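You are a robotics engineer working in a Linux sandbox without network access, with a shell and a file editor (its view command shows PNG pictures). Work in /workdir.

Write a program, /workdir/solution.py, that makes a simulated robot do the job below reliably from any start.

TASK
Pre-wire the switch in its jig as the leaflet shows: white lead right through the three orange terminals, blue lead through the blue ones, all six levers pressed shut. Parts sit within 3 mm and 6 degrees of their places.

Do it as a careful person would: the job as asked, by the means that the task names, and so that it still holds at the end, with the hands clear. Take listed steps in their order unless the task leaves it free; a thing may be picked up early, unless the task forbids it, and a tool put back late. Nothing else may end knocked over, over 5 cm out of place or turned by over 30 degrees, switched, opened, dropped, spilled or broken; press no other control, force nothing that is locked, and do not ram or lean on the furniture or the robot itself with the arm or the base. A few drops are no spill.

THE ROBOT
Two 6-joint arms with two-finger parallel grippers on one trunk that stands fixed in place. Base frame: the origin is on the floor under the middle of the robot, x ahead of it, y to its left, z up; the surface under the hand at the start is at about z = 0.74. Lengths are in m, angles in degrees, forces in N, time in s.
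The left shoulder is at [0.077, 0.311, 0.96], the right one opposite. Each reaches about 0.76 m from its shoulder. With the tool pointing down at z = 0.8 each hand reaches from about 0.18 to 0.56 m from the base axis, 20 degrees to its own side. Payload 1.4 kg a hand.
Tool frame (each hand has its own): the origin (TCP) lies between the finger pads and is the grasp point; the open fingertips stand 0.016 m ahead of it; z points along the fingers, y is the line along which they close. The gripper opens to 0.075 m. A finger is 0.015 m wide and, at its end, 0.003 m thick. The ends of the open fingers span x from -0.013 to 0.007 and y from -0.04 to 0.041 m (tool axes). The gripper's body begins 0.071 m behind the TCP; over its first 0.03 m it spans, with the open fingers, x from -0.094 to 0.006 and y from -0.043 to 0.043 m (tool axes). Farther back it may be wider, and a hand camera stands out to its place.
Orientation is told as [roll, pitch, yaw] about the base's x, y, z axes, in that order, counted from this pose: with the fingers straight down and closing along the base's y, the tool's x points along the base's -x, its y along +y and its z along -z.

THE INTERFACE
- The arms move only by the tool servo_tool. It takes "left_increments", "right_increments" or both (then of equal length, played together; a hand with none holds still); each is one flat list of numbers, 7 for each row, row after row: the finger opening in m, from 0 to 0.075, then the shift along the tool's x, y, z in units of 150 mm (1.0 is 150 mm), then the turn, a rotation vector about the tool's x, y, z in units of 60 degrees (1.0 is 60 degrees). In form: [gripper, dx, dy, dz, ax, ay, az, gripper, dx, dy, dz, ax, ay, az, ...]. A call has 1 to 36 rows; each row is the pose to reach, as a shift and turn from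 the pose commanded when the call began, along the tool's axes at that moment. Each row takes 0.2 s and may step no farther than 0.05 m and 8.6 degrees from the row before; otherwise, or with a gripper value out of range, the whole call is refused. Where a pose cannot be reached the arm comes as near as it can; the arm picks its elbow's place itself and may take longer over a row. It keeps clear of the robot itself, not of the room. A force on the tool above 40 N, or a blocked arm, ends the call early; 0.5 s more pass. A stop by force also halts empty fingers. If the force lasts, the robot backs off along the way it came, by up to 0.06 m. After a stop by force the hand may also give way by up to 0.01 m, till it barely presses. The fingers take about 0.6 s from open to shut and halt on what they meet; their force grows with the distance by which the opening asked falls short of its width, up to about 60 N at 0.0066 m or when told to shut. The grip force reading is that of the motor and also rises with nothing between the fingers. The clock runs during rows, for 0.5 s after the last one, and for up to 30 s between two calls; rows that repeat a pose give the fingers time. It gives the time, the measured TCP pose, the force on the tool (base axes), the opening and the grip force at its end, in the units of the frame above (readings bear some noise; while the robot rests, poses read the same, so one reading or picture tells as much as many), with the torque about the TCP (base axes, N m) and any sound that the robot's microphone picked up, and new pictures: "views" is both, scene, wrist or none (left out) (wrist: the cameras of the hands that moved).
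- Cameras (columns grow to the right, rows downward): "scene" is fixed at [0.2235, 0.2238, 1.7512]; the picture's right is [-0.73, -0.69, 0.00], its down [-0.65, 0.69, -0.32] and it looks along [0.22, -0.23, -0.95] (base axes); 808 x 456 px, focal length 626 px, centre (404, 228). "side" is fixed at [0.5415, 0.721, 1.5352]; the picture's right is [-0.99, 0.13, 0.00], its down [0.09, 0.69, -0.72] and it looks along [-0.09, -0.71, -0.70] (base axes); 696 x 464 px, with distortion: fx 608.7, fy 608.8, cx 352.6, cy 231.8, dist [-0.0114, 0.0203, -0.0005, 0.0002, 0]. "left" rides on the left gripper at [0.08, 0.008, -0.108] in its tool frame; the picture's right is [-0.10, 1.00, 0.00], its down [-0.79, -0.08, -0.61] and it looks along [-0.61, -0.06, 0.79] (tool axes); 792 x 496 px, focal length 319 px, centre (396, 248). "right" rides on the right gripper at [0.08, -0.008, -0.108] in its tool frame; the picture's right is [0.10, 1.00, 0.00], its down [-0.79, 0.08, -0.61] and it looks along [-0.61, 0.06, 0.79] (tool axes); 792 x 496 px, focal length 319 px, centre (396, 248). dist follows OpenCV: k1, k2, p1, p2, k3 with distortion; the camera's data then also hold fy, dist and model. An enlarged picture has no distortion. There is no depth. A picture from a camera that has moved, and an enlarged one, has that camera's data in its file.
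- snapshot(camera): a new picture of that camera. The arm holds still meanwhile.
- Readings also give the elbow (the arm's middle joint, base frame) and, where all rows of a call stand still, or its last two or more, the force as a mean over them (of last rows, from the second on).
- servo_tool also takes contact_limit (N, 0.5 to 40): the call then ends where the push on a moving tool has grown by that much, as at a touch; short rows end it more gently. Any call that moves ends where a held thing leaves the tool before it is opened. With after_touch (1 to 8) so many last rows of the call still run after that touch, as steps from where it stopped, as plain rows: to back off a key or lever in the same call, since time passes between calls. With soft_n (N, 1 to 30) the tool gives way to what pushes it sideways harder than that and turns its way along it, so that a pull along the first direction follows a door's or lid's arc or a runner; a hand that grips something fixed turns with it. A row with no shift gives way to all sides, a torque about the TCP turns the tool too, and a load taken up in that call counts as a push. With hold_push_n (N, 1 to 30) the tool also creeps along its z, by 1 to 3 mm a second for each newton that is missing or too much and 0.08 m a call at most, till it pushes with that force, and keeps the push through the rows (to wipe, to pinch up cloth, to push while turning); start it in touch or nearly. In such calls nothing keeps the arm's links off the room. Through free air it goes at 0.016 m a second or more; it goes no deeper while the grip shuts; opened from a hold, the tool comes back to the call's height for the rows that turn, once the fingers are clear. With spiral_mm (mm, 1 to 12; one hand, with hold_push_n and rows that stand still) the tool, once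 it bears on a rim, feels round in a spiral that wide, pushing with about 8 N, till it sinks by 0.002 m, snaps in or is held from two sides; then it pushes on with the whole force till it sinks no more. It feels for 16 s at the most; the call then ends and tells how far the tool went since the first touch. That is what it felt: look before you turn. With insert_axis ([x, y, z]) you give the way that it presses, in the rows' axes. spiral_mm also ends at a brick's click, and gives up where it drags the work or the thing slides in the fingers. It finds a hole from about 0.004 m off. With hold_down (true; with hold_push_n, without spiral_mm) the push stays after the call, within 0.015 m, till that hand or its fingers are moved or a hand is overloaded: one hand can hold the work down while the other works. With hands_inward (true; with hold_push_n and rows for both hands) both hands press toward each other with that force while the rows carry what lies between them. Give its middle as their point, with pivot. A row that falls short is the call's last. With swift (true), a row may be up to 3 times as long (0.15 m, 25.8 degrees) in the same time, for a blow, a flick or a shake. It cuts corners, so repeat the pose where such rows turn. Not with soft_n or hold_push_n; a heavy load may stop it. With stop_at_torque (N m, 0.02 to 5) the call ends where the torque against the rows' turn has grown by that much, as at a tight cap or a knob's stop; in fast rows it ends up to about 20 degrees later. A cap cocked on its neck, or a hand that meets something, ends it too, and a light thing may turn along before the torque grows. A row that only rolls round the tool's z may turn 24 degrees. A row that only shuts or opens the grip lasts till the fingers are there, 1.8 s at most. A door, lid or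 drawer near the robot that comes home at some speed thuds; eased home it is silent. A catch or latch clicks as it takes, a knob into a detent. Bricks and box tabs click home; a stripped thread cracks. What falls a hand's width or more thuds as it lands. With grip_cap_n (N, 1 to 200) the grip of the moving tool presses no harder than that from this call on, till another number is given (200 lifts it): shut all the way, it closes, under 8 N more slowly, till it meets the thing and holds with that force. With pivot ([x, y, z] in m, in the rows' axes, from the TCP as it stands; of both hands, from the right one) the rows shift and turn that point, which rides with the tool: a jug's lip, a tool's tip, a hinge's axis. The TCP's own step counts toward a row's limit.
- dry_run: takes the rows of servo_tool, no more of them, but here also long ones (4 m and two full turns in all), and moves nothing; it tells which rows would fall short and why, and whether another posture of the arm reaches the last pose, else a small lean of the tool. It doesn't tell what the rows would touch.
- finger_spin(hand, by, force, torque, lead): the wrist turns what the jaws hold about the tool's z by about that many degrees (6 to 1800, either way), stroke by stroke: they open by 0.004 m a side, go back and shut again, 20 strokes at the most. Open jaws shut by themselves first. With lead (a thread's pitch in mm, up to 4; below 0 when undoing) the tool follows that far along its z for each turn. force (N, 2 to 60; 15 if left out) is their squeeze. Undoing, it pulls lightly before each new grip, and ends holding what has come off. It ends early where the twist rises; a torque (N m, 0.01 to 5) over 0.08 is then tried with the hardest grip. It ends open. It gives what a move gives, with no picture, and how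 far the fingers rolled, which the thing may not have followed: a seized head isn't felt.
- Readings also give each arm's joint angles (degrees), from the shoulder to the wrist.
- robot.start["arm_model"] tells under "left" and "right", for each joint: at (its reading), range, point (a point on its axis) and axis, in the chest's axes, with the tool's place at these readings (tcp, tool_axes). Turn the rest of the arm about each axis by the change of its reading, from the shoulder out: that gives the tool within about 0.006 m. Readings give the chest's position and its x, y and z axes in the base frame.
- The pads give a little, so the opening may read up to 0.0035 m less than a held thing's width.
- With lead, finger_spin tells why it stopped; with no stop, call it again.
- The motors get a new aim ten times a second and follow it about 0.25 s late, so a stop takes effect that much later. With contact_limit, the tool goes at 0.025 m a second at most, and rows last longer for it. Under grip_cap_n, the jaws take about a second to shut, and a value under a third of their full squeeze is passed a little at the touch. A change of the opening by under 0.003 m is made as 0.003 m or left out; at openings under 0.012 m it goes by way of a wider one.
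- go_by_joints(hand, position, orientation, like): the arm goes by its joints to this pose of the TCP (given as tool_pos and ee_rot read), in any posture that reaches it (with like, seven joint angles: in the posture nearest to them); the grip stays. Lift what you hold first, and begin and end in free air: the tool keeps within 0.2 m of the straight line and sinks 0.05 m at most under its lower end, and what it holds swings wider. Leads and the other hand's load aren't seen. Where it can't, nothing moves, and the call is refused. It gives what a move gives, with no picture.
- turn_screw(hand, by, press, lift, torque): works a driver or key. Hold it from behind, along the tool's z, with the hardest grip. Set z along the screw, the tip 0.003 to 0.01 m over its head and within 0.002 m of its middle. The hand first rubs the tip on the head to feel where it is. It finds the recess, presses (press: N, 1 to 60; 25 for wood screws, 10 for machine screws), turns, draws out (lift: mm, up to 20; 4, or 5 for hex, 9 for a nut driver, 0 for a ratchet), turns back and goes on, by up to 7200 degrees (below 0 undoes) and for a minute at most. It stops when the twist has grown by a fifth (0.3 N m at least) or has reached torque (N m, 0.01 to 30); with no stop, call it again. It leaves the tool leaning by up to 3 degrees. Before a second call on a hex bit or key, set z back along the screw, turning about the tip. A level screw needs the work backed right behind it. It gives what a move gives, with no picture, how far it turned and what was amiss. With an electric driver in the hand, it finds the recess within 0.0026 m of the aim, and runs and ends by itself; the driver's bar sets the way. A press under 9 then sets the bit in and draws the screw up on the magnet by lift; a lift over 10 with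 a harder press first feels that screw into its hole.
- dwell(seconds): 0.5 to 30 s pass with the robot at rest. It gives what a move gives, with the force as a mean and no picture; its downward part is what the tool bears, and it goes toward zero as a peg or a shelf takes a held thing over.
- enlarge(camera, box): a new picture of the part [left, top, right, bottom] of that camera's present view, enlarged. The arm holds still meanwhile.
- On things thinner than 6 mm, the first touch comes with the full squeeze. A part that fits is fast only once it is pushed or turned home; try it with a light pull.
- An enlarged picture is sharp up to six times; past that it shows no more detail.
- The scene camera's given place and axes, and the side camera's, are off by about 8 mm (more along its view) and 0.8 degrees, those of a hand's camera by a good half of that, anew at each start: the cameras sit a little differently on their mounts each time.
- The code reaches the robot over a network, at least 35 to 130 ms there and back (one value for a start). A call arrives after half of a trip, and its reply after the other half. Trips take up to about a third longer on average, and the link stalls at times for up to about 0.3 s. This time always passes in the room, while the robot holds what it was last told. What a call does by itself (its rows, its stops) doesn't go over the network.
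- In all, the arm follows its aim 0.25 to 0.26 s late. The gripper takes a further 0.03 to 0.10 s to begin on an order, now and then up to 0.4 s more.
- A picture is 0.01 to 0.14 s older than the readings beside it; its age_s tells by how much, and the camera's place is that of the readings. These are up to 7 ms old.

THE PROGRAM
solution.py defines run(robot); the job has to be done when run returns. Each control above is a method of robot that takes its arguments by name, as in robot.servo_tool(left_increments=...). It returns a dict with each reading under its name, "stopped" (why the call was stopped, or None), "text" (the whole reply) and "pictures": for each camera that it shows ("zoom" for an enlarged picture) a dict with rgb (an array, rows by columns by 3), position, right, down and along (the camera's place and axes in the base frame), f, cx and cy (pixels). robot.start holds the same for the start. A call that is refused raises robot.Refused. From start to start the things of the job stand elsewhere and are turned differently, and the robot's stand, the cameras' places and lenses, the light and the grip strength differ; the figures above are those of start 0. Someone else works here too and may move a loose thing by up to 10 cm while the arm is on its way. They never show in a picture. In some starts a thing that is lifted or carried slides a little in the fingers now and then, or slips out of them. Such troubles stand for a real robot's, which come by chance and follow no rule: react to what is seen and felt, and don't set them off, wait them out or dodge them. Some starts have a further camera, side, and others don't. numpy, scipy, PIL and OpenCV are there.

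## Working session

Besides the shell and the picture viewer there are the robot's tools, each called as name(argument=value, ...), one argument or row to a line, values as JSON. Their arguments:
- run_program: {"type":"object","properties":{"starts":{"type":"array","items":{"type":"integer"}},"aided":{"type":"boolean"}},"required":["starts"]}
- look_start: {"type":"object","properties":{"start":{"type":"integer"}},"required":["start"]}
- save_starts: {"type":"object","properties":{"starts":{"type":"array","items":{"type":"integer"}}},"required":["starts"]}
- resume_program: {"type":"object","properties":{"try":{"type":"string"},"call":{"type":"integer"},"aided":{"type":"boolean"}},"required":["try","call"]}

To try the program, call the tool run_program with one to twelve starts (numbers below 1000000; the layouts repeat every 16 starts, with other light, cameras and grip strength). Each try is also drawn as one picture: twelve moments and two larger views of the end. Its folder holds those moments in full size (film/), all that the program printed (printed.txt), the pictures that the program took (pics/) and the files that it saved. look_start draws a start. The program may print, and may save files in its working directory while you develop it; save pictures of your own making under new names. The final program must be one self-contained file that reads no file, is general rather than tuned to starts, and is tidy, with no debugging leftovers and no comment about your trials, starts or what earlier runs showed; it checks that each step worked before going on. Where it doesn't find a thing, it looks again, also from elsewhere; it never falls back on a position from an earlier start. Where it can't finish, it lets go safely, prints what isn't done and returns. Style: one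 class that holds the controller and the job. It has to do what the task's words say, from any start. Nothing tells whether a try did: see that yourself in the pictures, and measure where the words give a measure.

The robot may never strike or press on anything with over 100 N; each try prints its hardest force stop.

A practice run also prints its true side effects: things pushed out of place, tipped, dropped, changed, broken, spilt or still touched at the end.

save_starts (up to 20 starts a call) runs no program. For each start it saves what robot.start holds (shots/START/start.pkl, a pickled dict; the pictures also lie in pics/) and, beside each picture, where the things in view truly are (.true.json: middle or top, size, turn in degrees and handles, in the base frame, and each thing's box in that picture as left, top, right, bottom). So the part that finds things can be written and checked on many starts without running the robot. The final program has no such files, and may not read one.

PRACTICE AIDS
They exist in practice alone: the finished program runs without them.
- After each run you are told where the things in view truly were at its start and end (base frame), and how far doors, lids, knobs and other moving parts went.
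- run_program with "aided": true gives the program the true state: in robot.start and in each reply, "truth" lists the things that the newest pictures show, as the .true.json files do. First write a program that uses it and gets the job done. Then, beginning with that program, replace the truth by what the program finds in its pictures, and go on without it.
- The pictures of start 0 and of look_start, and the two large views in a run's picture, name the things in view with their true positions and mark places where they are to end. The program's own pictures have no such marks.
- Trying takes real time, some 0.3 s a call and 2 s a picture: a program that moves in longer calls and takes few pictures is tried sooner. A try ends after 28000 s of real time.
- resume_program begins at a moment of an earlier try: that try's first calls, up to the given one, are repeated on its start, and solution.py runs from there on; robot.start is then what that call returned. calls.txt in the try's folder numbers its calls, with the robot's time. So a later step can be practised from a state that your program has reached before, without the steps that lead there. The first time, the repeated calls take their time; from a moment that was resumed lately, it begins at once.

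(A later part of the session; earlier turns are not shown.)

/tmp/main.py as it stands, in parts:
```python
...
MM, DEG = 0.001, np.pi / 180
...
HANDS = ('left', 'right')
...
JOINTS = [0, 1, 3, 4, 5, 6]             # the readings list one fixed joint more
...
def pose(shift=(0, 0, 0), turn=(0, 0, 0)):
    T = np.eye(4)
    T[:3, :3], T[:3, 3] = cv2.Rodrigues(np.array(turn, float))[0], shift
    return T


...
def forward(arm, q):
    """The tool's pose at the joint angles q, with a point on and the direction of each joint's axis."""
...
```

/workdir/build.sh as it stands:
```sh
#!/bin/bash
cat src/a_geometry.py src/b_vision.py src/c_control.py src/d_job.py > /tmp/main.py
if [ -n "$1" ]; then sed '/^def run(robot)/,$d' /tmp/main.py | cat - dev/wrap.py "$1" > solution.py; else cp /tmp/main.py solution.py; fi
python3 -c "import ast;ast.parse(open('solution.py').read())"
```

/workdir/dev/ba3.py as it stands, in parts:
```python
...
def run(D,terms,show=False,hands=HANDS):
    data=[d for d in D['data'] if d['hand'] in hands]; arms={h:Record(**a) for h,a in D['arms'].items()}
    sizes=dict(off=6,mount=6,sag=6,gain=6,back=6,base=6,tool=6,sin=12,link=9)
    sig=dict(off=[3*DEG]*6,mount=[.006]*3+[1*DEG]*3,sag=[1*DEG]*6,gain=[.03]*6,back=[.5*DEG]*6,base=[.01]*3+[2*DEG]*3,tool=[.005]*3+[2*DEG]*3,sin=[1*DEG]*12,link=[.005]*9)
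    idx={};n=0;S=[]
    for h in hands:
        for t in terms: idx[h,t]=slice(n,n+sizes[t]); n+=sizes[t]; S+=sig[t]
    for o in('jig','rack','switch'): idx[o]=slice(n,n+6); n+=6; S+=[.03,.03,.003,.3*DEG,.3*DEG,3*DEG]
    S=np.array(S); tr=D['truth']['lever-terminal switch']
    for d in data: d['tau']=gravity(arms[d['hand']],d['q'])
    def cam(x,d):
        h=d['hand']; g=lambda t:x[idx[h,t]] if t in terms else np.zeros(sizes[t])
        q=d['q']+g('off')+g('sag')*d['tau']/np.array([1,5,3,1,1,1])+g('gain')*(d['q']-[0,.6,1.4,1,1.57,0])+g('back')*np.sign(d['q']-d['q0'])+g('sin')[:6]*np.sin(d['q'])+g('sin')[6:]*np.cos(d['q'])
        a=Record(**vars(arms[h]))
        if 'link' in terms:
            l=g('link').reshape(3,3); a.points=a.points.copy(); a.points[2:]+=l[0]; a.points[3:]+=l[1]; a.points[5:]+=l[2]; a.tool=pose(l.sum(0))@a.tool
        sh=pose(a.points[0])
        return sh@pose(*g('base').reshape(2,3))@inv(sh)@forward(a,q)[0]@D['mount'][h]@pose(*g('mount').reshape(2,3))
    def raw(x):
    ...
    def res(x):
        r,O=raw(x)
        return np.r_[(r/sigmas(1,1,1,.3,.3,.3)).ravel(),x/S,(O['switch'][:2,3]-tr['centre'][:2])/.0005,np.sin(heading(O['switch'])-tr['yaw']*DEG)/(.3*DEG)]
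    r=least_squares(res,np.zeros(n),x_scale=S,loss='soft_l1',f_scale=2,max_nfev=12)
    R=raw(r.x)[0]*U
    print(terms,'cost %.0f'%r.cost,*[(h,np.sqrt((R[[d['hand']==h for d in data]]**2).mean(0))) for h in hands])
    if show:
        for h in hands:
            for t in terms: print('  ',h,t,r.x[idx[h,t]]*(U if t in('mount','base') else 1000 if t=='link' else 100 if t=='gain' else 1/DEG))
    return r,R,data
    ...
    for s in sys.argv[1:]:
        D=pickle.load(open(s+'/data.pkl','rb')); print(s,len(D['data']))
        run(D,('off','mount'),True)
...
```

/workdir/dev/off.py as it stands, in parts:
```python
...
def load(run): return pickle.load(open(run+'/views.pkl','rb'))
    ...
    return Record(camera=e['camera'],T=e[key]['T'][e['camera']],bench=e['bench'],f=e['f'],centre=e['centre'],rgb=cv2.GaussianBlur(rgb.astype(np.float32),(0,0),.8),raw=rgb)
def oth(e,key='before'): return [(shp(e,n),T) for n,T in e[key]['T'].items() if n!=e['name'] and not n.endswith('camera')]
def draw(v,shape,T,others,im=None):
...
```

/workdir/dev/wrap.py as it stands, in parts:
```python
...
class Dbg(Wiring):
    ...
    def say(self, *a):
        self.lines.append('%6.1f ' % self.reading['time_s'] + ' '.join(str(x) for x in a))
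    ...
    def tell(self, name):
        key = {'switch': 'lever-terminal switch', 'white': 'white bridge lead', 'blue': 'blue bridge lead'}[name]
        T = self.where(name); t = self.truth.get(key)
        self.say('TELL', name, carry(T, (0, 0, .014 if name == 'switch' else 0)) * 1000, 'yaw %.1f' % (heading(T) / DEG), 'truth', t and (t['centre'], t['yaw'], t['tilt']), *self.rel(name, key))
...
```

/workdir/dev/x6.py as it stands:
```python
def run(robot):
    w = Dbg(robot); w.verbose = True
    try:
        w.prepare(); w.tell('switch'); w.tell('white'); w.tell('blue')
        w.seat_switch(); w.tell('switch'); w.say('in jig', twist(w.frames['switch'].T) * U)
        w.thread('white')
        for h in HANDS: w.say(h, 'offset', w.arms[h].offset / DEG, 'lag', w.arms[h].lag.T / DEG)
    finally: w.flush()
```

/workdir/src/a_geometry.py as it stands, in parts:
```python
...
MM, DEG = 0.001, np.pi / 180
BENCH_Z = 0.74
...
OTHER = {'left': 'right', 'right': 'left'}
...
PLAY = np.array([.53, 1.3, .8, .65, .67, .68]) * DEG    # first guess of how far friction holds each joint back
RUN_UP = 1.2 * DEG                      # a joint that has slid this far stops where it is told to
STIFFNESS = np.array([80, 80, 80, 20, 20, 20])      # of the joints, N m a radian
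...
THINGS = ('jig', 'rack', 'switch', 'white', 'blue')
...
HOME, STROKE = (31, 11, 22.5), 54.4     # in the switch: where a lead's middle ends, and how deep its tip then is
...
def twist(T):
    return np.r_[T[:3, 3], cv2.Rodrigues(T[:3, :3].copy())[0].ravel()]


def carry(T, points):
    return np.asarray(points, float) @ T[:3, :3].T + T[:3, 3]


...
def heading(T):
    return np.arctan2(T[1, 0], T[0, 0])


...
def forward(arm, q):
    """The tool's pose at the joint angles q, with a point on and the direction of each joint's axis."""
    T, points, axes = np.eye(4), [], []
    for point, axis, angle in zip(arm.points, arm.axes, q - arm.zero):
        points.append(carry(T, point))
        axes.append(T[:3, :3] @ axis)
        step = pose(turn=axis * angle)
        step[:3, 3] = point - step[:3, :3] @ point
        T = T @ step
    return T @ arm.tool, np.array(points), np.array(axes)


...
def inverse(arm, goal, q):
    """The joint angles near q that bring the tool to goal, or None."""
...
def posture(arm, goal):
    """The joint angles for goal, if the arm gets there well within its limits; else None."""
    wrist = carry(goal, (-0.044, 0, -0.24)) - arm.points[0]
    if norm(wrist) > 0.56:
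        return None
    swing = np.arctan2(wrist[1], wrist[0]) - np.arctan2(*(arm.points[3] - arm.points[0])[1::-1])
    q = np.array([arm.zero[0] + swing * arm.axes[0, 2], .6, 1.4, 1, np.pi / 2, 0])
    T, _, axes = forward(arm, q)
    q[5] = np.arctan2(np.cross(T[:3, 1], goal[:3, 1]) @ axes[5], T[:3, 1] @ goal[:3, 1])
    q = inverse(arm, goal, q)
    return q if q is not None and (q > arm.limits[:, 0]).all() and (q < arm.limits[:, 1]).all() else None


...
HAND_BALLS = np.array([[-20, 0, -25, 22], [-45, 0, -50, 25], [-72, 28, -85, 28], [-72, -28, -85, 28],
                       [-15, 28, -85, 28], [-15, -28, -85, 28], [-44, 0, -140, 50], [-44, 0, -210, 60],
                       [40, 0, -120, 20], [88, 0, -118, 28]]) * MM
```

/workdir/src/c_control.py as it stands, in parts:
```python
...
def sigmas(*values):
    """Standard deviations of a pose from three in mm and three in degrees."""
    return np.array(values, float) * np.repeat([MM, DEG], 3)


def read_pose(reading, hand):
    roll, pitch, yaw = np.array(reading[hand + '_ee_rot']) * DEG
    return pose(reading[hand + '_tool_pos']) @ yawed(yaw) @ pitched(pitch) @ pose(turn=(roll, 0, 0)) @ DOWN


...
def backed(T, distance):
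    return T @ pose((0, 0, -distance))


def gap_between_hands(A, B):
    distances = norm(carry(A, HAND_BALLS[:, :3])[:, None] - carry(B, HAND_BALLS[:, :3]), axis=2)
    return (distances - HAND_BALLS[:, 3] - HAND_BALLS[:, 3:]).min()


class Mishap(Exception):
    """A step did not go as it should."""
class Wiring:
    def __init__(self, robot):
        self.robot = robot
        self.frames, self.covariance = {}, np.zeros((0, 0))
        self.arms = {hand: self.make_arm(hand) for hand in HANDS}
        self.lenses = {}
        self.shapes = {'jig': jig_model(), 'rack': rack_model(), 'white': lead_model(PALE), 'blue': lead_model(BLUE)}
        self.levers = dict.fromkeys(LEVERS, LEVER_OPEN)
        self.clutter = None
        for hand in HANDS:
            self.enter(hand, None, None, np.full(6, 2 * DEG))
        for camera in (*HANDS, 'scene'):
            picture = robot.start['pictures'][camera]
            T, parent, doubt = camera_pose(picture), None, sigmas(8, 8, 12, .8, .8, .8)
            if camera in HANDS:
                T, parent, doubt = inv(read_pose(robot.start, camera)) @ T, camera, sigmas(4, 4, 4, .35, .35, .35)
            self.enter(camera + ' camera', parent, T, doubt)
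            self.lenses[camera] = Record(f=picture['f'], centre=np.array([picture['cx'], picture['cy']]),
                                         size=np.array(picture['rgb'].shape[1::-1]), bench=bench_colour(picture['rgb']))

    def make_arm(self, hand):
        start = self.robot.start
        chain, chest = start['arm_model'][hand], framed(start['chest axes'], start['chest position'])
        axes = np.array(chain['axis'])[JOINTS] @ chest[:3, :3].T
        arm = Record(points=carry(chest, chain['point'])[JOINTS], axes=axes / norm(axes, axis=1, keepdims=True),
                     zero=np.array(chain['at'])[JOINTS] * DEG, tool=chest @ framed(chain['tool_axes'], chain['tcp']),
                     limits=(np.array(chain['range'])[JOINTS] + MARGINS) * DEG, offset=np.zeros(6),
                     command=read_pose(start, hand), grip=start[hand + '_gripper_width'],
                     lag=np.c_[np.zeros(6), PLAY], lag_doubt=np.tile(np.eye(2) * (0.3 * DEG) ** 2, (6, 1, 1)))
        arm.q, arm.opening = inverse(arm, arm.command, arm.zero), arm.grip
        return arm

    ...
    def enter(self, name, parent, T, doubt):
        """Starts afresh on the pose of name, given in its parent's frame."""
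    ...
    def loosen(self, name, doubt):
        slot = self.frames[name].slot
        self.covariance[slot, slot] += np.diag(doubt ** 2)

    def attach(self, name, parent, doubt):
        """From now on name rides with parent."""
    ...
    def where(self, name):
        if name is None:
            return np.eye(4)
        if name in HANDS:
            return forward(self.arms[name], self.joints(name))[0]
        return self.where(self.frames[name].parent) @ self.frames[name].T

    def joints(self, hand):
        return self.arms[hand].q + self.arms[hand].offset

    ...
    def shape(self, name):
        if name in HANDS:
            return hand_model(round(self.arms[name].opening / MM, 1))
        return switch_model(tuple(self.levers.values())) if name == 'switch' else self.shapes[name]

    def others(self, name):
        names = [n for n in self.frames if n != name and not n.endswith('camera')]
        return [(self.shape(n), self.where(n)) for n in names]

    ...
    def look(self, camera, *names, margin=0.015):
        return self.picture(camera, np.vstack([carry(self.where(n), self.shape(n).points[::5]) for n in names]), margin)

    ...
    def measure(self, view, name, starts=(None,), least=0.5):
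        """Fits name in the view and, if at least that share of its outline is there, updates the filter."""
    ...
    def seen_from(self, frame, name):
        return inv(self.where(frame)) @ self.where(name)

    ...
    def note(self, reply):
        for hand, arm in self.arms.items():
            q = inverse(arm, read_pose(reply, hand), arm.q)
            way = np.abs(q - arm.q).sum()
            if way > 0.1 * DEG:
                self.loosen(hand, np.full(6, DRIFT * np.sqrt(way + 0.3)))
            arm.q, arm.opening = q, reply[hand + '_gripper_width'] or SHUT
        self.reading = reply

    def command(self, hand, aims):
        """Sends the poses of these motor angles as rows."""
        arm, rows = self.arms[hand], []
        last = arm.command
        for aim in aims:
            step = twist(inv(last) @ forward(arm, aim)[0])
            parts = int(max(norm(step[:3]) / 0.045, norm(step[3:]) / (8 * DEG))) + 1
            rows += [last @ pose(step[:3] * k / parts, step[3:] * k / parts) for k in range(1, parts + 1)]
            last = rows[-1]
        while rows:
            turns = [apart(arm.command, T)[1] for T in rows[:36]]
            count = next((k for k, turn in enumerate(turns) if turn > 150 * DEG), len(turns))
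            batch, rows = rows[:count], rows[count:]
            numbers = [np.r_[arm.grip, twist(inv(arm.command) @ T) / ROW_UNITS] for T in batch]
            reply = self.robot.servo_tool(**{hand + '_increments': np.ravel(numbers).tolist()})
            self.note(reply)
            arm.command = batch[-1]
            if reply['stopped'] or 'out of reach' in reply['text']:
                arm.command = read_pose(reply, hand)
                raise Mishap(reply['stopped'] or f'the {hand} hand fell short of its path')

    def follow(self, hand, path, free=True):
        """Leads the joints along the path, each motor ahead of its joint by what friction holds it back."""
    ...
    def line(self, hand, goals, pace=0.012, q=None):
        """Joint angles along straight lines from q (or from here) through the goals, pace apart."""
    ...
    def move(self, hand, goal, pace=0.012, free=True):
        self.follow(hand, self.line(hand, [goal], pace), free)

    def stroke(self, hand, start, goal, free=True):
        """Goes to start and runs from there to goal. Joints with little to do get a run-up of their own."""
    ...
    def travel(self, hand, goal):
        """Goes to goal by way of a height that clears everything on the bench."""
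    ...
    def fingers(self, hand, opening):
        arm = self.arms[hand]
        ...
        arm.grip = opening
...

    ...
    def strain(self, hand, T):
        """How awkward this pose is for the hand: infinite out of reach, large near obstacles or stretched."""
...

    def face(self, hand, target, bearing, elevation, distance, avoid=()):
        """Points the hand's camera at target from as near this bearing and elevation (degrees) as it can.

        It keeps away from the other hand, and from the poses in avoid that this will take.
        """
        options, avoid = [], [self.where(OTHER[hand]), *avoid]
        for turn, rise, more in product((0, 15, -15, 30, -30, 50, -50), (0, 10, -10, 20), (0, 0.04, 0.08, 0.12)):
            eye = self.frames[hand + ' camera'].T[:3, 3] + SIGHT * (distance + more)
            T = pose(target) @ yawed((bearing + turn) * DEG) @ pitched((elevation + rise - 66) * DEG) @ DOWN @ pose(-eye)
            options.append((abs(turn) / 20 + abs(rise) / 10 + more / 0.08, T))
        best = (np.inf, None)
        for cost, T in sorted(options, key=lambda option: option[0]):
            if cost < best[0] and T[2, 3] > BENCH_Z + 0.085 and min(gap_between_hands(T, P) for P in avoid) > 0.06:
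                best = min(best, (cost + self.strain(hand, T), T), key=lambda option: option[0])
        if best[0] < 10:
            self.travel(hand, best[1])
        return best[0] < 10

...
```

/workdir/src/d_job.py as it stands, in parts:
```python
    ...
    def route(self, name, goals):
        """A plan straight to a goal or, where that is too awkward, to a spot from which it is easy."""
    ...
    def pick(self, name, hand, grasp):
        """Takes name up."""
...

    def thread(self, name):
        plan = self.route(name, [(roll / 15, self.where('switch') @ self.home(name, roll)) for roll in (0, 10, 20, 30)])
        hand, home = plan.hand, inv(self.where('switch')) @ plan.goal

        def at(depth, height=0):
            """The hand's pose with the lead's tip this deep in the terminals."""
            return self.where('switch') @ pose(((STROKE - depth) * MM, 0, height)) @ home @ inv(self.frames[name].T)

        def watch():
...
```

```bash
cd /workdir && cat > dev/ba4.py <<'E'
__name__='x'
exec(open('/workdir/dev/ba3.py').read().replace("sizes=dict(","sizes=dict(shift=3,").replace("sig=dict(","sig=dict(shift=[.02]*3,").replace("return sh@pose","return pose(g('shift'))@sh@pose").replace("t=='link' else","t in('link','shift') else"))
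s=sys.argv[1]
D=pickle.load(open(s+'/data.pkl','rb')); print(s,len(D['data']))
run(D,('off','mount','shift'),True)
r,R,data=run(D,('off','mount','shift','sag'),True)
run(D,('off','mount','shift','sag','back'),True)
run(D,('off','mount','base','sag'),True)
run(D,('off','mount','shift','sag','gain'),True)
for n in('jig','rack','switch'):
    k=[d['name']==n for d in data]
    # residual along the line of sight
    los=np.array([r_[:3]@(inv(d['seen'])[:3,3])/norm(d['seen'][:3,3])**2/10 for r_,d in zip(R,data)])
    print(n,sum(k),'mean',R[k].mean(0),'rms',R[k].std(0),'los %',los[k].mean(),los[k].std())
print(np.array([d['tau'] for d in data]).mean(0),np.array([d['tau'] for d in data]).std(0))
E
(timeout 550 python3 dev/ba4.py runs/019_start0 > /tmp/a0.txt &  timeout 550 python3 dev/ba4.py runs/019_start3 > /tmp/a3.txt; wait); cat /tmp/a0.txt /tmp/a3.txt
```

```text
runs/019_start0 70
('off', 'mount', 'shift') cost 170 ('left', array([0.91, 1.37, 0.98, 0.2 , 0.26, 0.19])) ('right', array([0.98, 1.23, 1.09, 0.35, 0.25, 0.15]))
   left off [ 1.49  0.29  0.2  -3.98  1.38 -0.83]
   left mount [ 0.36  1.3  -2.37 -0.15 -0.13 -0.01]
   left shift [-12.85   6.68   3.52]
   right off [-0.99  0.62  0.26  4.86 -0.18 -1.04]
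   right mount [ 0.24  1.64 -2.77 -0.22  0.06 -0.12]
   right shift [15.11  3.25 -3.26]
('off', 'mount', 'shift', 'sag') cost 146 ('left', array([0.77, 1.28, 0.84, 0.17, 0.2 , 0.19])) ('right', array([0.91, 1.24, 1.05, 0.27, 0.26, 0.15]))
   left off [ 1.61 -1.62  0.52 -3.7   1.41 -0.86]
   left mount [ 0.42  0.86 -1.41 -0.12 -0.11 -0.  ]
   left shift [-10.84   4.69  -0.22]
   left sag [0.   0.47 0.2  0.57 0.2  0.02]
   right off [-1.18 -0.34  0.66  4.51 -0.16 -1.04]
   right mount [ 0.16  0.43 -1.35 -0.2   0.03 -0.13]
   right shift [13.98  4.2  -2.56]
   right sag [-0.    0.29  0.06  0.62  0.2   0.03]
('off', 'mount', 'shift', 'sag', 'back') cost 136 ('left', array([0.78, 1.28, 0.82, 0.16, 0.19, 0.16])) ('right', array([0.69, 1.16, 1.02, 0.26, 0.26, 0.12]))
   left off [ 1.66 -1.55  0.25 -3.55  1.41 -0.83]
   left mount [ 0.44  0.98 -1.29 -0.13 -0.1   0.  ]
   left shift [-11.35   4.56  -0.78]
   left sag [-0.    0.48  0.21  0.52  0.11  0.03]
   left back [-0.05 -0.02 -0.   -0.05 -0.02 -0.09]
   right off [-1.22  0.04  0.48  4.48 -0.12 -1.05]
   right mount [ 0.13  0.71 -1.67 -0.24  0.06 -0.11]
   right shift [13.07  3.78 -2.43]
   right sag [-0.    0.16  0.08  0.6   0.22  0.01]
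   right back [-0.09  0.06  0.07  0.06 -0.06 -0.02]
('off', 'mount', 'base', 'sag') cost 106 ('left', array([0.75, 1.29, 0.73, 0.15, 0.2 , 0.18])) ('right', array([0.78, 1.09, 0.57, 0.19, 0.18, 0.15]))
   left off [ 1.02 -1.11  0.58 -3.65  1.3  -0.84]
   left mount [ 0.42  0.92 -1.4  -0.08 -0.11 -0.  ]
   left base [-11.56   6.16  -1.9   -0.14  -0.49  -0.45]
   left sag [-0.    0.4   0.06  0.57  0.52  0.04]
   right off [-0.75  0.06  0.54  4.7  -0.65 -1.02]
   right mount [-0.18  0.97 -1.12 -0.02  0.08 -0.07]
   right base [14.29  5.42 -4.13 -0.59 -0.8  -0.33]
   right sag [-0.    0.17 -0.01  0.51  0.74  0.06]
('off', 'mount', 'shift', 'sag', 'gain') cost 137 ('left', array([0.74, 1.33, 0.79, 0.16, 0.2 , 0.19])) ('right', array([0.83, 1.22, 0.95, 0.24, 0.26, 0.15]))
   left off [ 1.6  -1.35 -0.05 -3.08  1.44 -0.79]
   left mount [ 0.52  0.58 -0.67 -0.12 -0.12 -0.02]
   left shift [-11.35   7.96  -1.98]
   left sag [-0.    0.24  0.32  0.23  0.06  0.03]
   left gain [-0.37  0.65 -0.18 -0.99 -0.52 -0.03]
   right off [-0.84 -0.25  0.31  4.88 -0.16 -1.04]
   right mount [ 0.12 -0.26 -0.58 -0.24  0.05 -0.12]
   right shift [15.95  6.93 -3.11]
   right sag [0.   0.21 0.09 0.61 0.04 0.04]
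   right gain [-0.25  0.59  0.21 -0.24 -0.81  0.03]
jig 21 mean [-0.08  0.15  0.03 -0.09  0.08  0.01] rms [0.96 1.46 0.83 0.18 0.19 0.15] los % 0.007492929595802659 0.24095537344026724
rack 27 mean [-0.02  0.04 -0.02 -0.12  0.06  0.01] rms [0.74 0.72 0.95 0.24 0.25 0.15] los % -0.056777583674927815 0.316591415632772
switch 22 mean [-0.02  0.3   0.15 -0.03 -0.11 -0.02] rms [0.84 1.49 1.05 0.19 0.2  0.21] los % 0.05382066226413305 0.3399209515116518
[ 0.    8.2   4.49  0.24  0.01 -0.  ] [0.   1.79 0.3  0.23 0.11 0.02]
runs/019_start3 68
('off', 'mount', 'shift') cost 101 ('left', array([0.74, 0.75, 0.53, 0.2 , 0.24, 0.14])) ('right', array([0.66, 0.84, 0.88, 0.24, 0.17, 0.12]))
   left off [ 0.3   0.88 -0.09 -2.26  0.59 -1.  ]
   left mount [ 0.35  2.38 -3.43 -0.16 -0.08  0.05]
   left shift [-5.93 -1.03  4.44]
   right off [-0.17  0.71  0.45  0.06 -0.18 -2.34]
   right mount [-0.65  2.63 -3.73 -0.1   0.15 -0.14]
   right shift [ 5.06 -0.93  2.56]
('off', 'mount', 'shift', 'sag') cost 84 ('left', array([0.72, 0.55, 0.63, 0.15, 0.17, 0.15])) ('right', array([0.73, 0.73, 1.  , 0.19, 0.21, 0.14]))
   left off [ 0.4  -0.93  0.07 -2.25  0.73 -1.08]
   left mount [ 0.23  1.09 -1.54 -0.12 -0.06  0.08]
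   left shift [-8.09 -0.38 -1.19]
   left sag [0.   0.31 0.2  0.61 0.17 0.  ]
   right off [-0.33 -0.35  0.41 -0.24  0.18 -2.32]
   right mount [-0.59  0.93 -1.71 -0.08  0.16 -0.15]
   right shift [0.53 1.57 1.42]
   right sag [-0.    0.16  0.31  0.61  0.14  0.02]
('off', 'mount', 'shift', 'sag', 'back') cost 72 ('left', array([0.65, 0.56, 0.59, 0.14, 0.15, 0.14])) ('right', array([0.69, 0.67, 0.9 , 0.19, 0.18, 0.12]))
   left off [ 0.32 -1.11  0.16 -2.21  0.71 -1.11]
   left mount [ 0.2   0.84 -1.01 -0.12 -0.07  0.09]
   left shift [-6.78 -1.12 -0.47]
   left sag [-0.    0.37  0.21  0.69  0.22  0.02]
   left back [ 0.01 -0.01 -0.01 -0.03 -0.04 -0.05]
   right off [-0.27 -0.56  0.43 -0.16  0.12 -2.27]
   right mount [-0.56  0.4  -0.82 -0.07  0.15 -0.15]
   right shift [2.47 1.4  2.22]
   right sag [-0.    0.25  0.34  0.65  0.19  0.04]
   right back [ 0.01 -0.    0.01 -0.04 -0.06 -0.06]
('off', 'mount', 'base', 'sag') cost 60 ('left', array([0.69, 0.55, 0.35, 0.12, 0.14, 0.14])) ('right', array([0.67, 0.62, 0.71, 0.14, 0.18, 0.12]))
   left off [ 0.17 -0.36  0.27 -2.21  0.57 -1.05]
   left mount [ 0.32  0.75 -1.06 -0.05 -0.08  0.06]
   left base [-7.78 -1.14 -1.56 -0.04 -0.58 -0.08]
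   left sag [-0.    0.27 -0.03  0.78  0.93  0.1 ]
   right off [-0.18  0.27  0.36 -0.29 -0.27 -2.37]
   right mount [-0.6   0.55 -0.89 -0.02  0.15 -0.15]
   right base [ 2.19  0.81  1.81 -0.33 -0.64 -0.08]
   right sag [0.   0.07 0.27 0.68 0.73 0.28]
('off', 'mount', 'shift', 'sag', 'gain') cost 72 ('left', array([0.74, 0.5 , 0.57, 0.14, 0.15, 0.13])) ('right', array([0.72, 0.69, 0.82, 0.19, 0.19, 0.12]))
   left off [ 0.37 -0.97 -0.17 -1.93  0.71 -1.06]
   left mount [ 0.28  0.61 -0.39 -0.11 -0.07  0.07]
   left shift [-6.88 -0.86 -0.86]
   left sag [0.   0.26 0.31 0.49 0.12 0.03]
   left gain [-0.1   0.21 -0.14 -0.61 -0.55 -0.11]
   right off [-0.33 -0.92  0.06  0.33  0.13 -2.31]
   right mount [-0.55  0.1  -0.47 -0.07  0.16 -0.15]
   right shift [3.35 1.74 0.42]
   right sag [0.   0.32 0.46 0.45 0.16 0.04]
   right gain [ 0.26  0.34  0.25 -0.61 -0.52 -0.05]
jig 21 mean [ 0.    0.03 -0.03 -0.07  0.02 -0.01] rms [0.83 0.6  0.59 0.13 0.25 0.15] los % -0.013874472542730285 0.19366798828382523
rack 26 mean [-0.    0.01 -0.03 -0.06  0.01 -0.  ] rms [0.63 0.67 0.97 0.18 0.19 0.14] los % -0.029027758356380995 0.24713896304496516
switch 21 mean [ 0.13 -0.08  0.15 -0.05 -0.01 -0.01] rms [0.7  0.67 0.86 0.16 0.11 0.15] los % 0.08686263210773976 0.24540419833927593
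[ 0.    8.32  4.43  0.17  0.01 -0.  ] [0.   1.76 0.31 0.22 0.12 0.02]
```

```bash
cd /workdir && cat > dev/ba5.py <<'E'
__name__='x'
exec(open('/workdir/dev/ba3.py').read().replace("sizes=dict(","sizes=dict(shift=3,").replace("sig=dict(","sig=dict(shift=[.02]*3,").replace("return sh@pose","return pose(g('shift'))@sh@pose").replace("t=='link' else","t in('link','shift') else").replace("link=[.005]*9","link=[.02]*9").replace("base=[.01]*3","base=[.02]*3"))
s=sys.argv[1]
D=pickle.load(open(s+'/data.pkl','rb')); print(s,len(D['data']))
run(D,('off','mount','link','sag'),True)
r,R,data=run(D,('off','mount','base'),True)
run(D,('off','mount','link','base','sag','back'),True)
print(D['arms']['left']['points'],D['arms']['left']['axes'],D['arms']['left']['tool'],D['arms']['left']['zero']/DEG)
print(max(np.abs(np.array(d['joints'])[JOINTS]-d['q']/DEG).max() for d in D['data']))
E
(timeout 550 python3 dev/ba5.py runs/019_start0 > /tmp/a0.txt &  timeout 550 python3 dev/ba5.py runs/019_start3 > /tmp/a3.txt; wait); cat /tmp/a0.txt /tmp/a3.txt
```

```text
runs/019_start0 70
('off', 'mount', 'link', 'sag') cost 219 ('left', array([0.96, 1.73, 0.78, 0.17, 0.19, 0.19])) ('right', array([1.06, 1.22, 0.93, 0.23, 0.22, 0.16]))
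   left off [ 3.52 -0.99 -0.94 -1.82  1.45 -0.56]
   left mount [ 0.47  0.51 -0.08 -0.07 -0.11 -0.04]
   left link [-1.53  1.14 -1.5  -3.4  -0.03 -8.95 -3.75 -3.9   4.25]
   left sag [ 0.    0.39 -0.39  0.38  0.48  0.07]
   right off [-2.9   0.92  1.38  2.37 -0.09 -1.15]
   right mount [ 0.07 -0.4  -0.22 -0.13  0.08 -0.1 ]
   right link [-4.13 -1.06  1.5   1.9   2.43  9.89 -1.62  0.63 -0.73]
   right sag [0.   0.24 0.19 0.67 0.42 0.09]
('off', 'mount', 'base') cost 134 ('left', array([0.86, 1.34, 0.82, 0.2 , 0.25, 0.18])) ('right', array([0.82, 1.15, 0.65, 0.24, 0.19, 0.15]))
   left off [ 1.18  0.47  0.2  -3.82  1.17 -0.81]
   left mount [ 0.37  1.59 -2.56 -0.14 -0.11 -0.  ]
   left base [-12.83   6.23  -0.57  -0.06  -0.71  -0.52]
   right off [-0.88  0.44  0.39  4.84 -0.67 -1.  ]
   right mount [-0.14  2.37 -2.52 -0.06  0.1  -0.06]
   right base [12.08  3.23 -5.73 -0.71 -0.78 -0.39]
('off', 'mount', 'link', 'base', 'sag', 'back') cost 113 ('left', array([0.77, 1.41, 0.66, 0.17, 0.21, 0.16])) ('right', array([0.62, 0.99, 0.54, 0.2 , 0.19, 0.11]))
   left off [ 1.51 -0.8  -1.08 -1.79  1.2  -0.75]
   left mount [ 0.3   0.29 -0.1  -0.11 -0.1   0.01]
   left link [ 1.6   2.46 -0.29 -2.36  0.   -7.19 -1.64 -1.1   2.82]
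   left base [-9.16  5.08 -3.24  0.06 -0.3  -0.67]
   left sag [ 0.    0.11 -0.11  0.25  0.04  0.01]
   left back [-0.02  0.    0.   -0.04 -0.03 -0.07]
   right off [-1.21  1.02  1.4   2.37 -0.72 -1.02]
   right mount [-0.07  0.25 -0.03 -0.09  0.08 -0.08]
   right link [-3.4  -1.27  0.74  1.03  1.3   9.78  0.76 -1.63  1.94]
   right base [ 7.81  4.84 -3.1  -0.78 -0.64 -0.53]
   right sag [0.   0.13 0.28 0.26 0.09 0.  ]
   right back [-0.12 -0.01  0.02  0.02 -0.03 -0.04]
[[0.06 0.3  0.92]
 [0.08 0.31 0.96]
 [0.1  0.32 1.22]
 [0.31 0.46 1.23]
 [0.35 0.48 1.16]
 [0.31 0.46 1.12]] [[ 0.    0.   -1.  ]
 [-0.53  0.85  0.  ]
 [-0.53  0.85  0.  ]
 [-0.53  0.85  0.  ]
 [ 0.85  0.53 -0.  ]
 [ 0.   -0.    1.  ]] [[-1.   -0.01 -0.    0.27]
 [-0.01  1.    0.    0.46]
 [ 0.    0.   -1.    0.99]
 [ 0.    0.    0.    1.  ]] [-31.88   5.86  95.57  78.59  90.32 -31.46]
0.29073309970916483
runs/019_start3 68
('off', 'mount', 'link', 'sag') cost 90 ('left', array([0.85, 0.73, 0.69, 0.15, 0.17, 0.16])) ('right', array([0.75, 0.73, 0.78, 0.19, 0.2 , 0.14]))
   left off [ 0.88 -0.74 -0.69 -1.24  0.77 -0.9 ]
   left mount [ 0.13  0.49  0.01 -0.07 -0.07  0.07]
   left link [-0.14  1.12 -1.01 -0.27  1.24 -5.67 -2.93  1.16  3.18]
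   left sag [-0.    0.3  -0.05  0.55  0.36  0.06]
   right off [-0.66  0.08 -0.02  0.06  0.18 -2.41]
   right mount [-0.71 -0.04 -0.16 -0.06  0.17 -0.15]
   right link [ 0.8   2.72  2.53  2.21  3.07  0.66 -3.77 -2.23  1.11]
   right sag [0.   0.08 0.24 0.52 0.19 0.03]
('off', 'mount', 'base') cost 88 ('left', array([0.75, 0.77, 0.46, 0.2 , 0.23, 0.14])) ('right', array([0.67, 0.78, 0.87, 0.23, 0.17, 0.12]))
   left off [ 0.23  0.64  0.01 -2.27  0.48 -1.  ]
   left mount [ 0.36  2.33 -3.27 -0.15 -0.08  0.05]
   left base [-8.17 -0.3  -2.32  0.05 -0.71 -0.11]
   right off [-0.22  0.48  0.55  0.03 -0.38 -2.38]
   right mount [-0.63  2.59 -3.49 -0.1   0.14 -0.17]
   right base [ 1.92  0.45 -2.07 -0.47 -0.72 -0.1 ]
('off', 'mount', 'link', 'base', 'sag', 'back') cost 69 ('left', array([0.57, 0.7 , 0.48, 0.16, 0.19, 0.14])) ('right', array([0.57, 0.7 , 0.66, 0.2 , 0.16, 0.11]))
   left off [ 0.43 -0.45 -0.61 -1.06  0.51 -0.99]
   left mount [ 0.07  0.33 -0.08 -0.11 -0.06  0.08]
   left link [ 1.54 -0.46 -0.67 -0.36  1.42 -4.66 -1.02  0.65  2.88]
   left base [-5.84  0.71 -3.58  0.12 -0.39 -0.19]
   left sag [ 0.    0.06 -0.01  0.22  0.04  0.  ]
   left back [ 0.02  0.03  0.02 -0.04 -0.04 -0.02]
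   right off [-0.3   0.16  0.17  0.15 -0.22 -2.25]
   right mount [-0.54  0.19 -0.07 -0.08  0.13 -0.17]
   right link [ 0.05  0.91  1.71  0.14  0.93 -0.17 -2.29 -1.69  1.94]
   right base [ 0.83  2.5  -1.11 -0.37 -0.43 -0.13]
   right sag [ 0.    0.08  0.12  0.25 -0.    0.  ]
   right back [-0.01 -0.01 -0.01 -0.03 -0.06 -0.04]
[[0.06 0.3  0.92]
 [0.07 0.29 0.96]
 [0.13 0.23 1.21]
 [0.31 0.05 1.24]
 [0.34 0.03 1.16]
 [0.31 0.05 1.13]] [[ 0.    0.   -1.  ]
 [ 0.7   0.71  0.  ]
 [ 0.7   0.71  0.  ]
 [ 0.7   0.71  0.  ]
 [ 0.71 -0.7   0.01]
 [ 0.    0.01  1.  ]] [[-1.    0.01 -0.    0.27]
 [ 0.01  1.   -0.01  0.05]
 [ 0.   -0.01 -1.    1.  ]
 [ 0.    0.    0.    1.  ]] [44.6  17.66 80.56 81.33 89.44 43.88]
0.28786523022994004
```

View /workdir/runs/018_start0/film/11_126s.png

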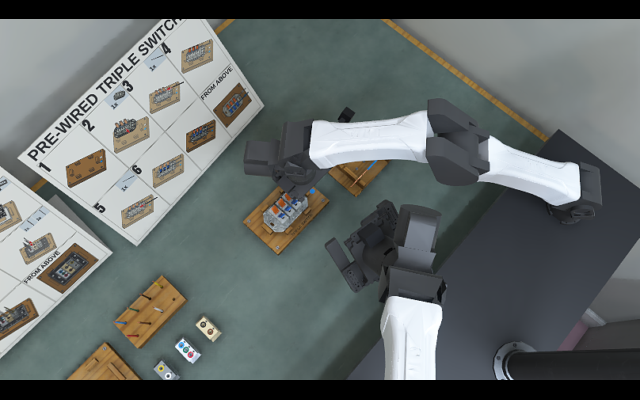

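```bash
cd /workdir && tail -12 runs/018_start0/calls.txt | cut -c1-300; ls start0 start0/pics; python3 - <<'E'
exec(open('dev/off.py').read())
L=load('runs/018_start0'); D=pickle.load(open('runs/019_start0/data.pkl','rb'))
e=L[-1]['after']
for h in HANDS:
    a=Record(**D['arms'][h]); T,P,A=forward(a,e['q'][h]); print(h,e['q'][h]/DEG); print(P*1000); print(T)
E
```

```text
60 112.2 s enlarge
61 114.0 s servo_tool
62 116.4 s servo_tool
63 116.5 s enlarge
64 116.8 s enlarge
65 119.2 s servo_tool
66 119.3 s enlarge
67 119.6 s enlarge
68 122.7 s servo_tool
69 122.9 s enlarge
70 123.2 s enlarge
71 125.5 s servo_tool
start0:
pics

start0/pics:
000_left.json
000_left.png
000_right.json
000_right.png
000_scene.json
000_scene.png
000_side.json
000_side.png
left [ 55.57   0.02 124.    28.21 116.28  39.01]
[[  59.88  300.02  919.3 ]
 [  71.13  283.51  960.2 ]
 [  71.24  283.44 1224.18]
 [ 205.13   88.31 1136.9 ]
 [ 244.46   31.08 1089.86]
 [ 245.92   56.62 1043.43]]
[[-0.78  0.17  0.6   0.29]
 [ 0.14  0.99 -0.09  0.05]
 [-0.61  0.01 -0.79  0.91]
 [ 0.    0.    0.    1.  ]]
right [ 38.42  59.21  57.66  56.08 100.75 -48.57]
[[  60.12 -299.98  919.3 ]
 [  75.77 -287.55  960.2 ]
 [ 253.39 -146.54 1095.3 ]
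 [ 445.81    6.24 1038.11]
 [ 483.57   36.23  969.52]
 [ 460.36    9.29  930.25]]
[[-0.07 -0.98  0.21  0.48]
 [-1.    0.06 -0.07 -0.04]
 [ 0.06 -0.21 -0.98  0.8 ]
 [ 0.    0.    0.    1.  ]]
```

```bash
cd /workdir && python3 - <<'E'
import re
def sub(f,a,b,n=1):
    s=open(f).read(); assert s.count(a)>=1,(f,a); s=s.replace(a,b) if n==0 else s.replace(a,b,n); open(f,'w').write(s)
A,C,D='src/a_geometry.py','src/c_control.py','src/d_job.py'
sub(A,"T, points, axes = np.eye(4), [], []","T, points, axes = arm.stand.T, [], []")
sub(A,"wrist = carry(goal, (-0.044, 0, -0.24)) - arm.points[0]","wrist = carry(inv(arm.stand.T) @ goal, (-0.044, 0, -0.24)) - arm.points[0]")
sub(A,"""[40, 0, -120, 20], [88, 0, -118, 28]]) * MM
""","""[40, 0, -120, 20], [88, 0, -118, 28]]) * MM


def arm_balls(arm, q):
    T, points, _ = forward(arm, q)
    links = np.vstack([np.linspace(points[1], points[2], 5), np.linspace(points[2], points[3], 6), points[4]])
    return np.vstack([links, carry(T, HAND_BALLS[:, :3])]), np.r_[np.full(len(links), 0.045), HAND_BALLS[:, 3]]


def gap_between(these, those):
    return (norm(these[0][:, None] - those[0], axis=2) - these[1][:, None] - those[1]).min()
""")
sub(C,"""def gap_between_hands(A, B):
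    distances = norm(carry(A, HAND_BALLS[:, :3])[:, None] - carry(B, HAND_BALLS[:, :3]), axis=2)
    return (distances - HAND_BALLS[:, 3] - HAND_BALLS[:, 3:]).min()


""","")
sub(C,"""        for hand in HANDS:
            self.enter(hand, None, None, np.full(6, 2 * DEG))
""","")
sub(C,"""        start = self.robot.start
""","""        start = self.robot.start
        self.enter(hand + ' stand', None, np.eye(4), sigmas(14, 10, 6, .45, .65, .3))
        self.enter(hand, hand + ' stand', None, OFFSETS)
""")
sub(C,"""                     command=read_pose(start, hand), grip=start[hand + '_gripper_width'],""","""                     stand=self.frames[hand + ' stand'], command=read_pose(start, hand), grip=start[hand + '_gripper_width'],""")
sub(A,"RUN_UP =","OFFSETS = np.array([.9, .9, .9, 3.5, 2, 2.5]) * DEG     # how far the joint readings may be off\nRUN_UP =")
sub(C,"names = [n for n in self.frames if n != name and not n.endswith('camera')]\n        return [(self.shape(n), self.where(n)) for n in names]","return [(self.shape(n), self.where(n)) for n in THINGS + HANDS if n != name and n in self.frames]")
sub(C,"q = inverse(arm, read_pose(reply, hand), arm.q)","q = inverse(arm, arm.stand.T @ read_pose(reply, hand), arm.q)")
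sub(C,"step = twist(inv(last) @ forward(arm, aim)[0])","step = twist(inv(arm.stand.T @ last) @ forward(arm, aim)[0])")
sub(C,"""        It keeps away from the other hand, and from the poses in avoid that this will take.
        \"\"\"
        options, avoid = [], [self.where(OTHER[hand]), *avoid]
""","""        It keeps away from the other arm, also in the postures in avoid that this will take.
        \"\"\"
        options, avoid = [], [arm_balls(self.arms[OTHER[hand]], q) for q in (self.joints(OTHER[hand]), *avoid)]
""")
sub(C,"""            if cost < best[0] and T[2, 3] > BENCH_Z + 0.085 and min(gap_between_hands(T, P) for P in avoid) > 0.06:
                best = min(best, (cost + self.strain(hand, T), T), key=lambda option: option[0])
""","""            q = posture(self.arms[hand], T) if cost < best[0] and T[2, 3] > BENCH_Z + 0.085 else None
            if q is not None and min(gap_between(arm_balls(self.arms[hand], q), balls) for balls in avoid) > 0.055:
                best = min(best, (cost + self.strain(hand, T), T), key=lambda option: option[0])
""")
sub('dev/wrap.py',"if n != name and not n.endswith('camera')","if n != name and n in THINGS + HANDS")
sub('dev/off.py',"if n!=e['name'] and not n.endswith('camera')","if n!=e['name'] and n in THINGS+HANDS")
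s=open(D).read()
i=s.index("    def thread(self, name):")
s=s[:i]+'''    def tip(self, name):
        """Where the lead's tip is (mm): how deep in the terminals, and how far beside and above their axis."""
        x, y, z = carry(inv(self.home(name)) @ self.seen_from('switch', name), (-58 * MM, 0, 0)) / MM
        return np.array([STROKE - 58 - x, y, z])

    def thread(self, name):
        plan = self.route(name, [(roll / 15, self.where('switch') @ self.home(name, roll)) for roll in (0, 10, 20, 30)])
        hand, home = plan.hand, inv(self.where('switch')) @ plan.goal

        def at(depth, height=0):
            """The hand's pose with the lead's tip this deep in the terminals."""
            return self.where('switch') @ pose(((STROKE - depth) * MM, 0, height)) @ home @ inv(self.frames[name].T)

        def watch():
            self.measure(self.look(hand, 'jig'), 'jig')
            view = self.look(OTHER[hand], 'jig', name, margin=0.005)
            for thing in ('jig', 'switch', name):
                self.measure(view, thing)
            self.say('TIP', self.tip(name)); self.tell(name)

        self.pick(name, hand, plan.grasp)
        self.travel(hand, at(STROKE, 0.05))
        view = self.look(hand, 'jig', name)
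        for thing in ('jig', 'switch', name):
            self.measure(view, thing)
        self.follow(hand, self.line(hand, [at(-30, 0.03), at(-30, 0.005)]), False)
        mouth = carry(self.where('switch') @ home, (0, 0, 0))
        self.face(OTHER[hand], mouth, heading(self.where('switch')) / DEG + 70, 25, 0.3, self.line(hand, [at(STROKE + 20)], 0.03))
        watch()
        for k in range(4):
            self.stroke(hand, at(-32), at(-5))
            watch()
            if norm(self.tip(name)[1:]) < 1.3:
                break
        for depth in (12, 30, 45, 55, 65):
            self.move(hand, at(depth), 0.005, False)
            self.loosen(name, sigmas(1, .5, .5, 0, 1, 1))
            self.loosen('switch', sigmas(1, .3, .3, .3, .3, .3))
            watch()
            if self.tip(name)[0] < depth - 14:
                break
        self.attach(name, 'switch', sigmas(1, .5, .5, 0, 1, 1))
        self.move(hand, self.where(hand), free=False)
        self.fingers(hand, 0.014)
        self.move(hand, backed(self.where(hand), 0.04))
        watch()
'''
open(D,'w').write(s)
E
cat dev/stiff.py; ./build.sh dev/x6.py
```

```text
from data import *
for run in ('004_start12','005_start2','003_start12'):
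    L=pickle.load(open(f'runs/{run}/log.pkl','rb'))
    st=L[0][1] if 'arm_model' in L[0][1] else pickle.load(open('shots/12/start.pkl','rb'))
    for h in ('left','right'):
        K=Kin(st['arm_model'][h],np.array(st['chest position'])); A=[];B=[]
        for t,r,c in L[1:]:
            if h+'_joint angles' not in r or t=='joints': continue
            q=K.ik(np.array(r[h+'_tool_pos']),rpy2R(r[h+'_ee_rot']),np.radians(np.array(r[h+'_joint angles'])[K.idx]))
            qc=K.ik(c[h][0],c[h][1],q); J=K.fk(q)[2]
            if np.abs(qc-q).max()>.06: continue
            A.append(qc-q); B.append(J.T@np.r_[r[h+'_contact_force'],r[h+'_wrist_torque']])
        A=np.array(A);B=np.array(B)
        if len(A)<10: continue
        print(run,h,len(A))
        for j in range(6):
            k=np.polyfit(A[:,j],B[:,j],1); print('  ',j,k.round(2),'res',np.std(B[:,j]-np.polyval(k,A[:,j])).round(3),'lag range',np.degrees(np.percentile(A[:,j],[3,97])).round(2))
print(L[5][1]['text']); print({k:v for k,v in L[5][1].items() if k not in('text','pictures')})
```

run_program(
  starts=[0],
  aided=true,
)

```text
start 0: the program ran to its end; ended at 126 s after 78 calls; force stops 0; side effects: none; picture: runs/020_start0/film.png
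truly, at the start (base frame, m): lever-terminal switch middle [0.519, 0.211, 0.754], turned 152.0 degrees; white bridge lead middle [0.452, -0.14, 0.765], turned -90.0 degrees; blue bridge lead middle [0.408, -0.14, 0.765], turned -90.0 degrees; grey bell push module middle [0.42, 0.44, 0.757], turned -90.0 degrees; white socket module middle [0.42, 0.385, 0.757], turned -90.0 degrees; cream switch module middle [0.42, 0.33, 0.757], turned -90.0 degrees; red pigtail middle [0.511, 0.434, 0.788], turned -90.0 degrees; brown pigtail middle [0.511, 0.402, 0.788], turned -90.0 degrees; white pigtail middle [0.512, 0.368, 0.788], turned -90.0 degrees; blue pigtail middle [0.547, 0.434, 0.788], turned -90.0 degrees; green pigtail middle [0.547, 0.4, 0.788], turned -90.0 degrees; black pigtail middle [0.548, 0.368, 0.788], turned -90.0 degrees; yellow pigtail middle [0.548, 0.336, 0.788], turned -90.0 degrees; first blue terminal lever middle [0.506, 0.229, 0.776], turned to 60.0 degrees (shut 0.0, open 60.0); first orange terminal lever middle [0.498, 0.212, 0.776], turned to 60.0 degrees (shut 0.0, open 60.0); white face plate middle [0.44, 0.755, 0.757], turned -90.0 degrees
truly, at the end (base frame, m): lever-terminal switch middle [0.475, 0.051, 0.772], turned -90.0 degrees; white bridge lead middle [0.486, 0.02, 0.78], turned -90.0 degrees; blue bridge lead middle [0.408, -0.14, 0.765], turned -90.0 degrees; first orange terminal lever middle [0.484, 0.031, 0.794], turned to 60.0 degrees (shut 0.0, open 60.0); first blue terminal lever middle [0.465, 0.031, 0.794], turned to 60.0 degrees (shut 0.0, open 60.0); second orange terminal lever middle [0.484, 0.051, 0.794], turned to 60.0 degrees (shut 0.0, open 60.0); second blue terminal lever middle [0.465, 0.051, 0.794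], turned to 60.0 degrees (shut 0.0, open 60.0); third orange terminal lever middle [0.484, 0.07, 0.794], turned to 60.0 degrees (shut 0.0, open 60.0); third blue terminal lever middle [0.465, 0.07, 0.794], turned to 60.0 degrees (shut 0.0, open 60.0); triple switch leaflet middle [0.769, 0.116, 0.873], turned -85.0 degrees; cream switch module middle [0.42, 0.33, 0.757], turned -90.0 degrees; yellow pigtail middle [0.548, 0.336, 0.788], turned -90.0 degrees; white socket module middle [0.42, 0.385, 0.757], turned -90.0 degrees; white pigtail middle [0.512, 0.368, 0.788], turned -90.0 degrees; black pigtail middle [0.548, 0.368, 0.788], turned -90.0 degrees; brown pigtail middle [0.511, 0.402, 0.788], turned -90.0 degrees
truly, parts that move: first blue terminal lever turns from 0 (shut) to 60 (open) degrees: 60 at the start, 60 to 60 on the way, 60 at the end; first orange terminal lever turns from 0 (shut) to 60 (open) degrees: 60 at the start, 60 to 60 on the way, 60 at the end; second orange terminal lever turns from 0 (shut) to 60 (open) degrees: 60 at the start, 60 to 60 on the way, 60 at the end; third orange terminal lever turns from 0 (shut) to 60 (open) degrees: 60 at the start, 60 to 60 on the way, 60 at the end; second blue terminal lever turns from 0 (shut) to 60 (open) degrees: 60 at the start, 60 to 60 on the way, 60 at the end; third blue terminal lever turns from 0 (shut) to 60 (open) degrees: 60 at the start, 60 to 60 on the way, 60 at the end
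```

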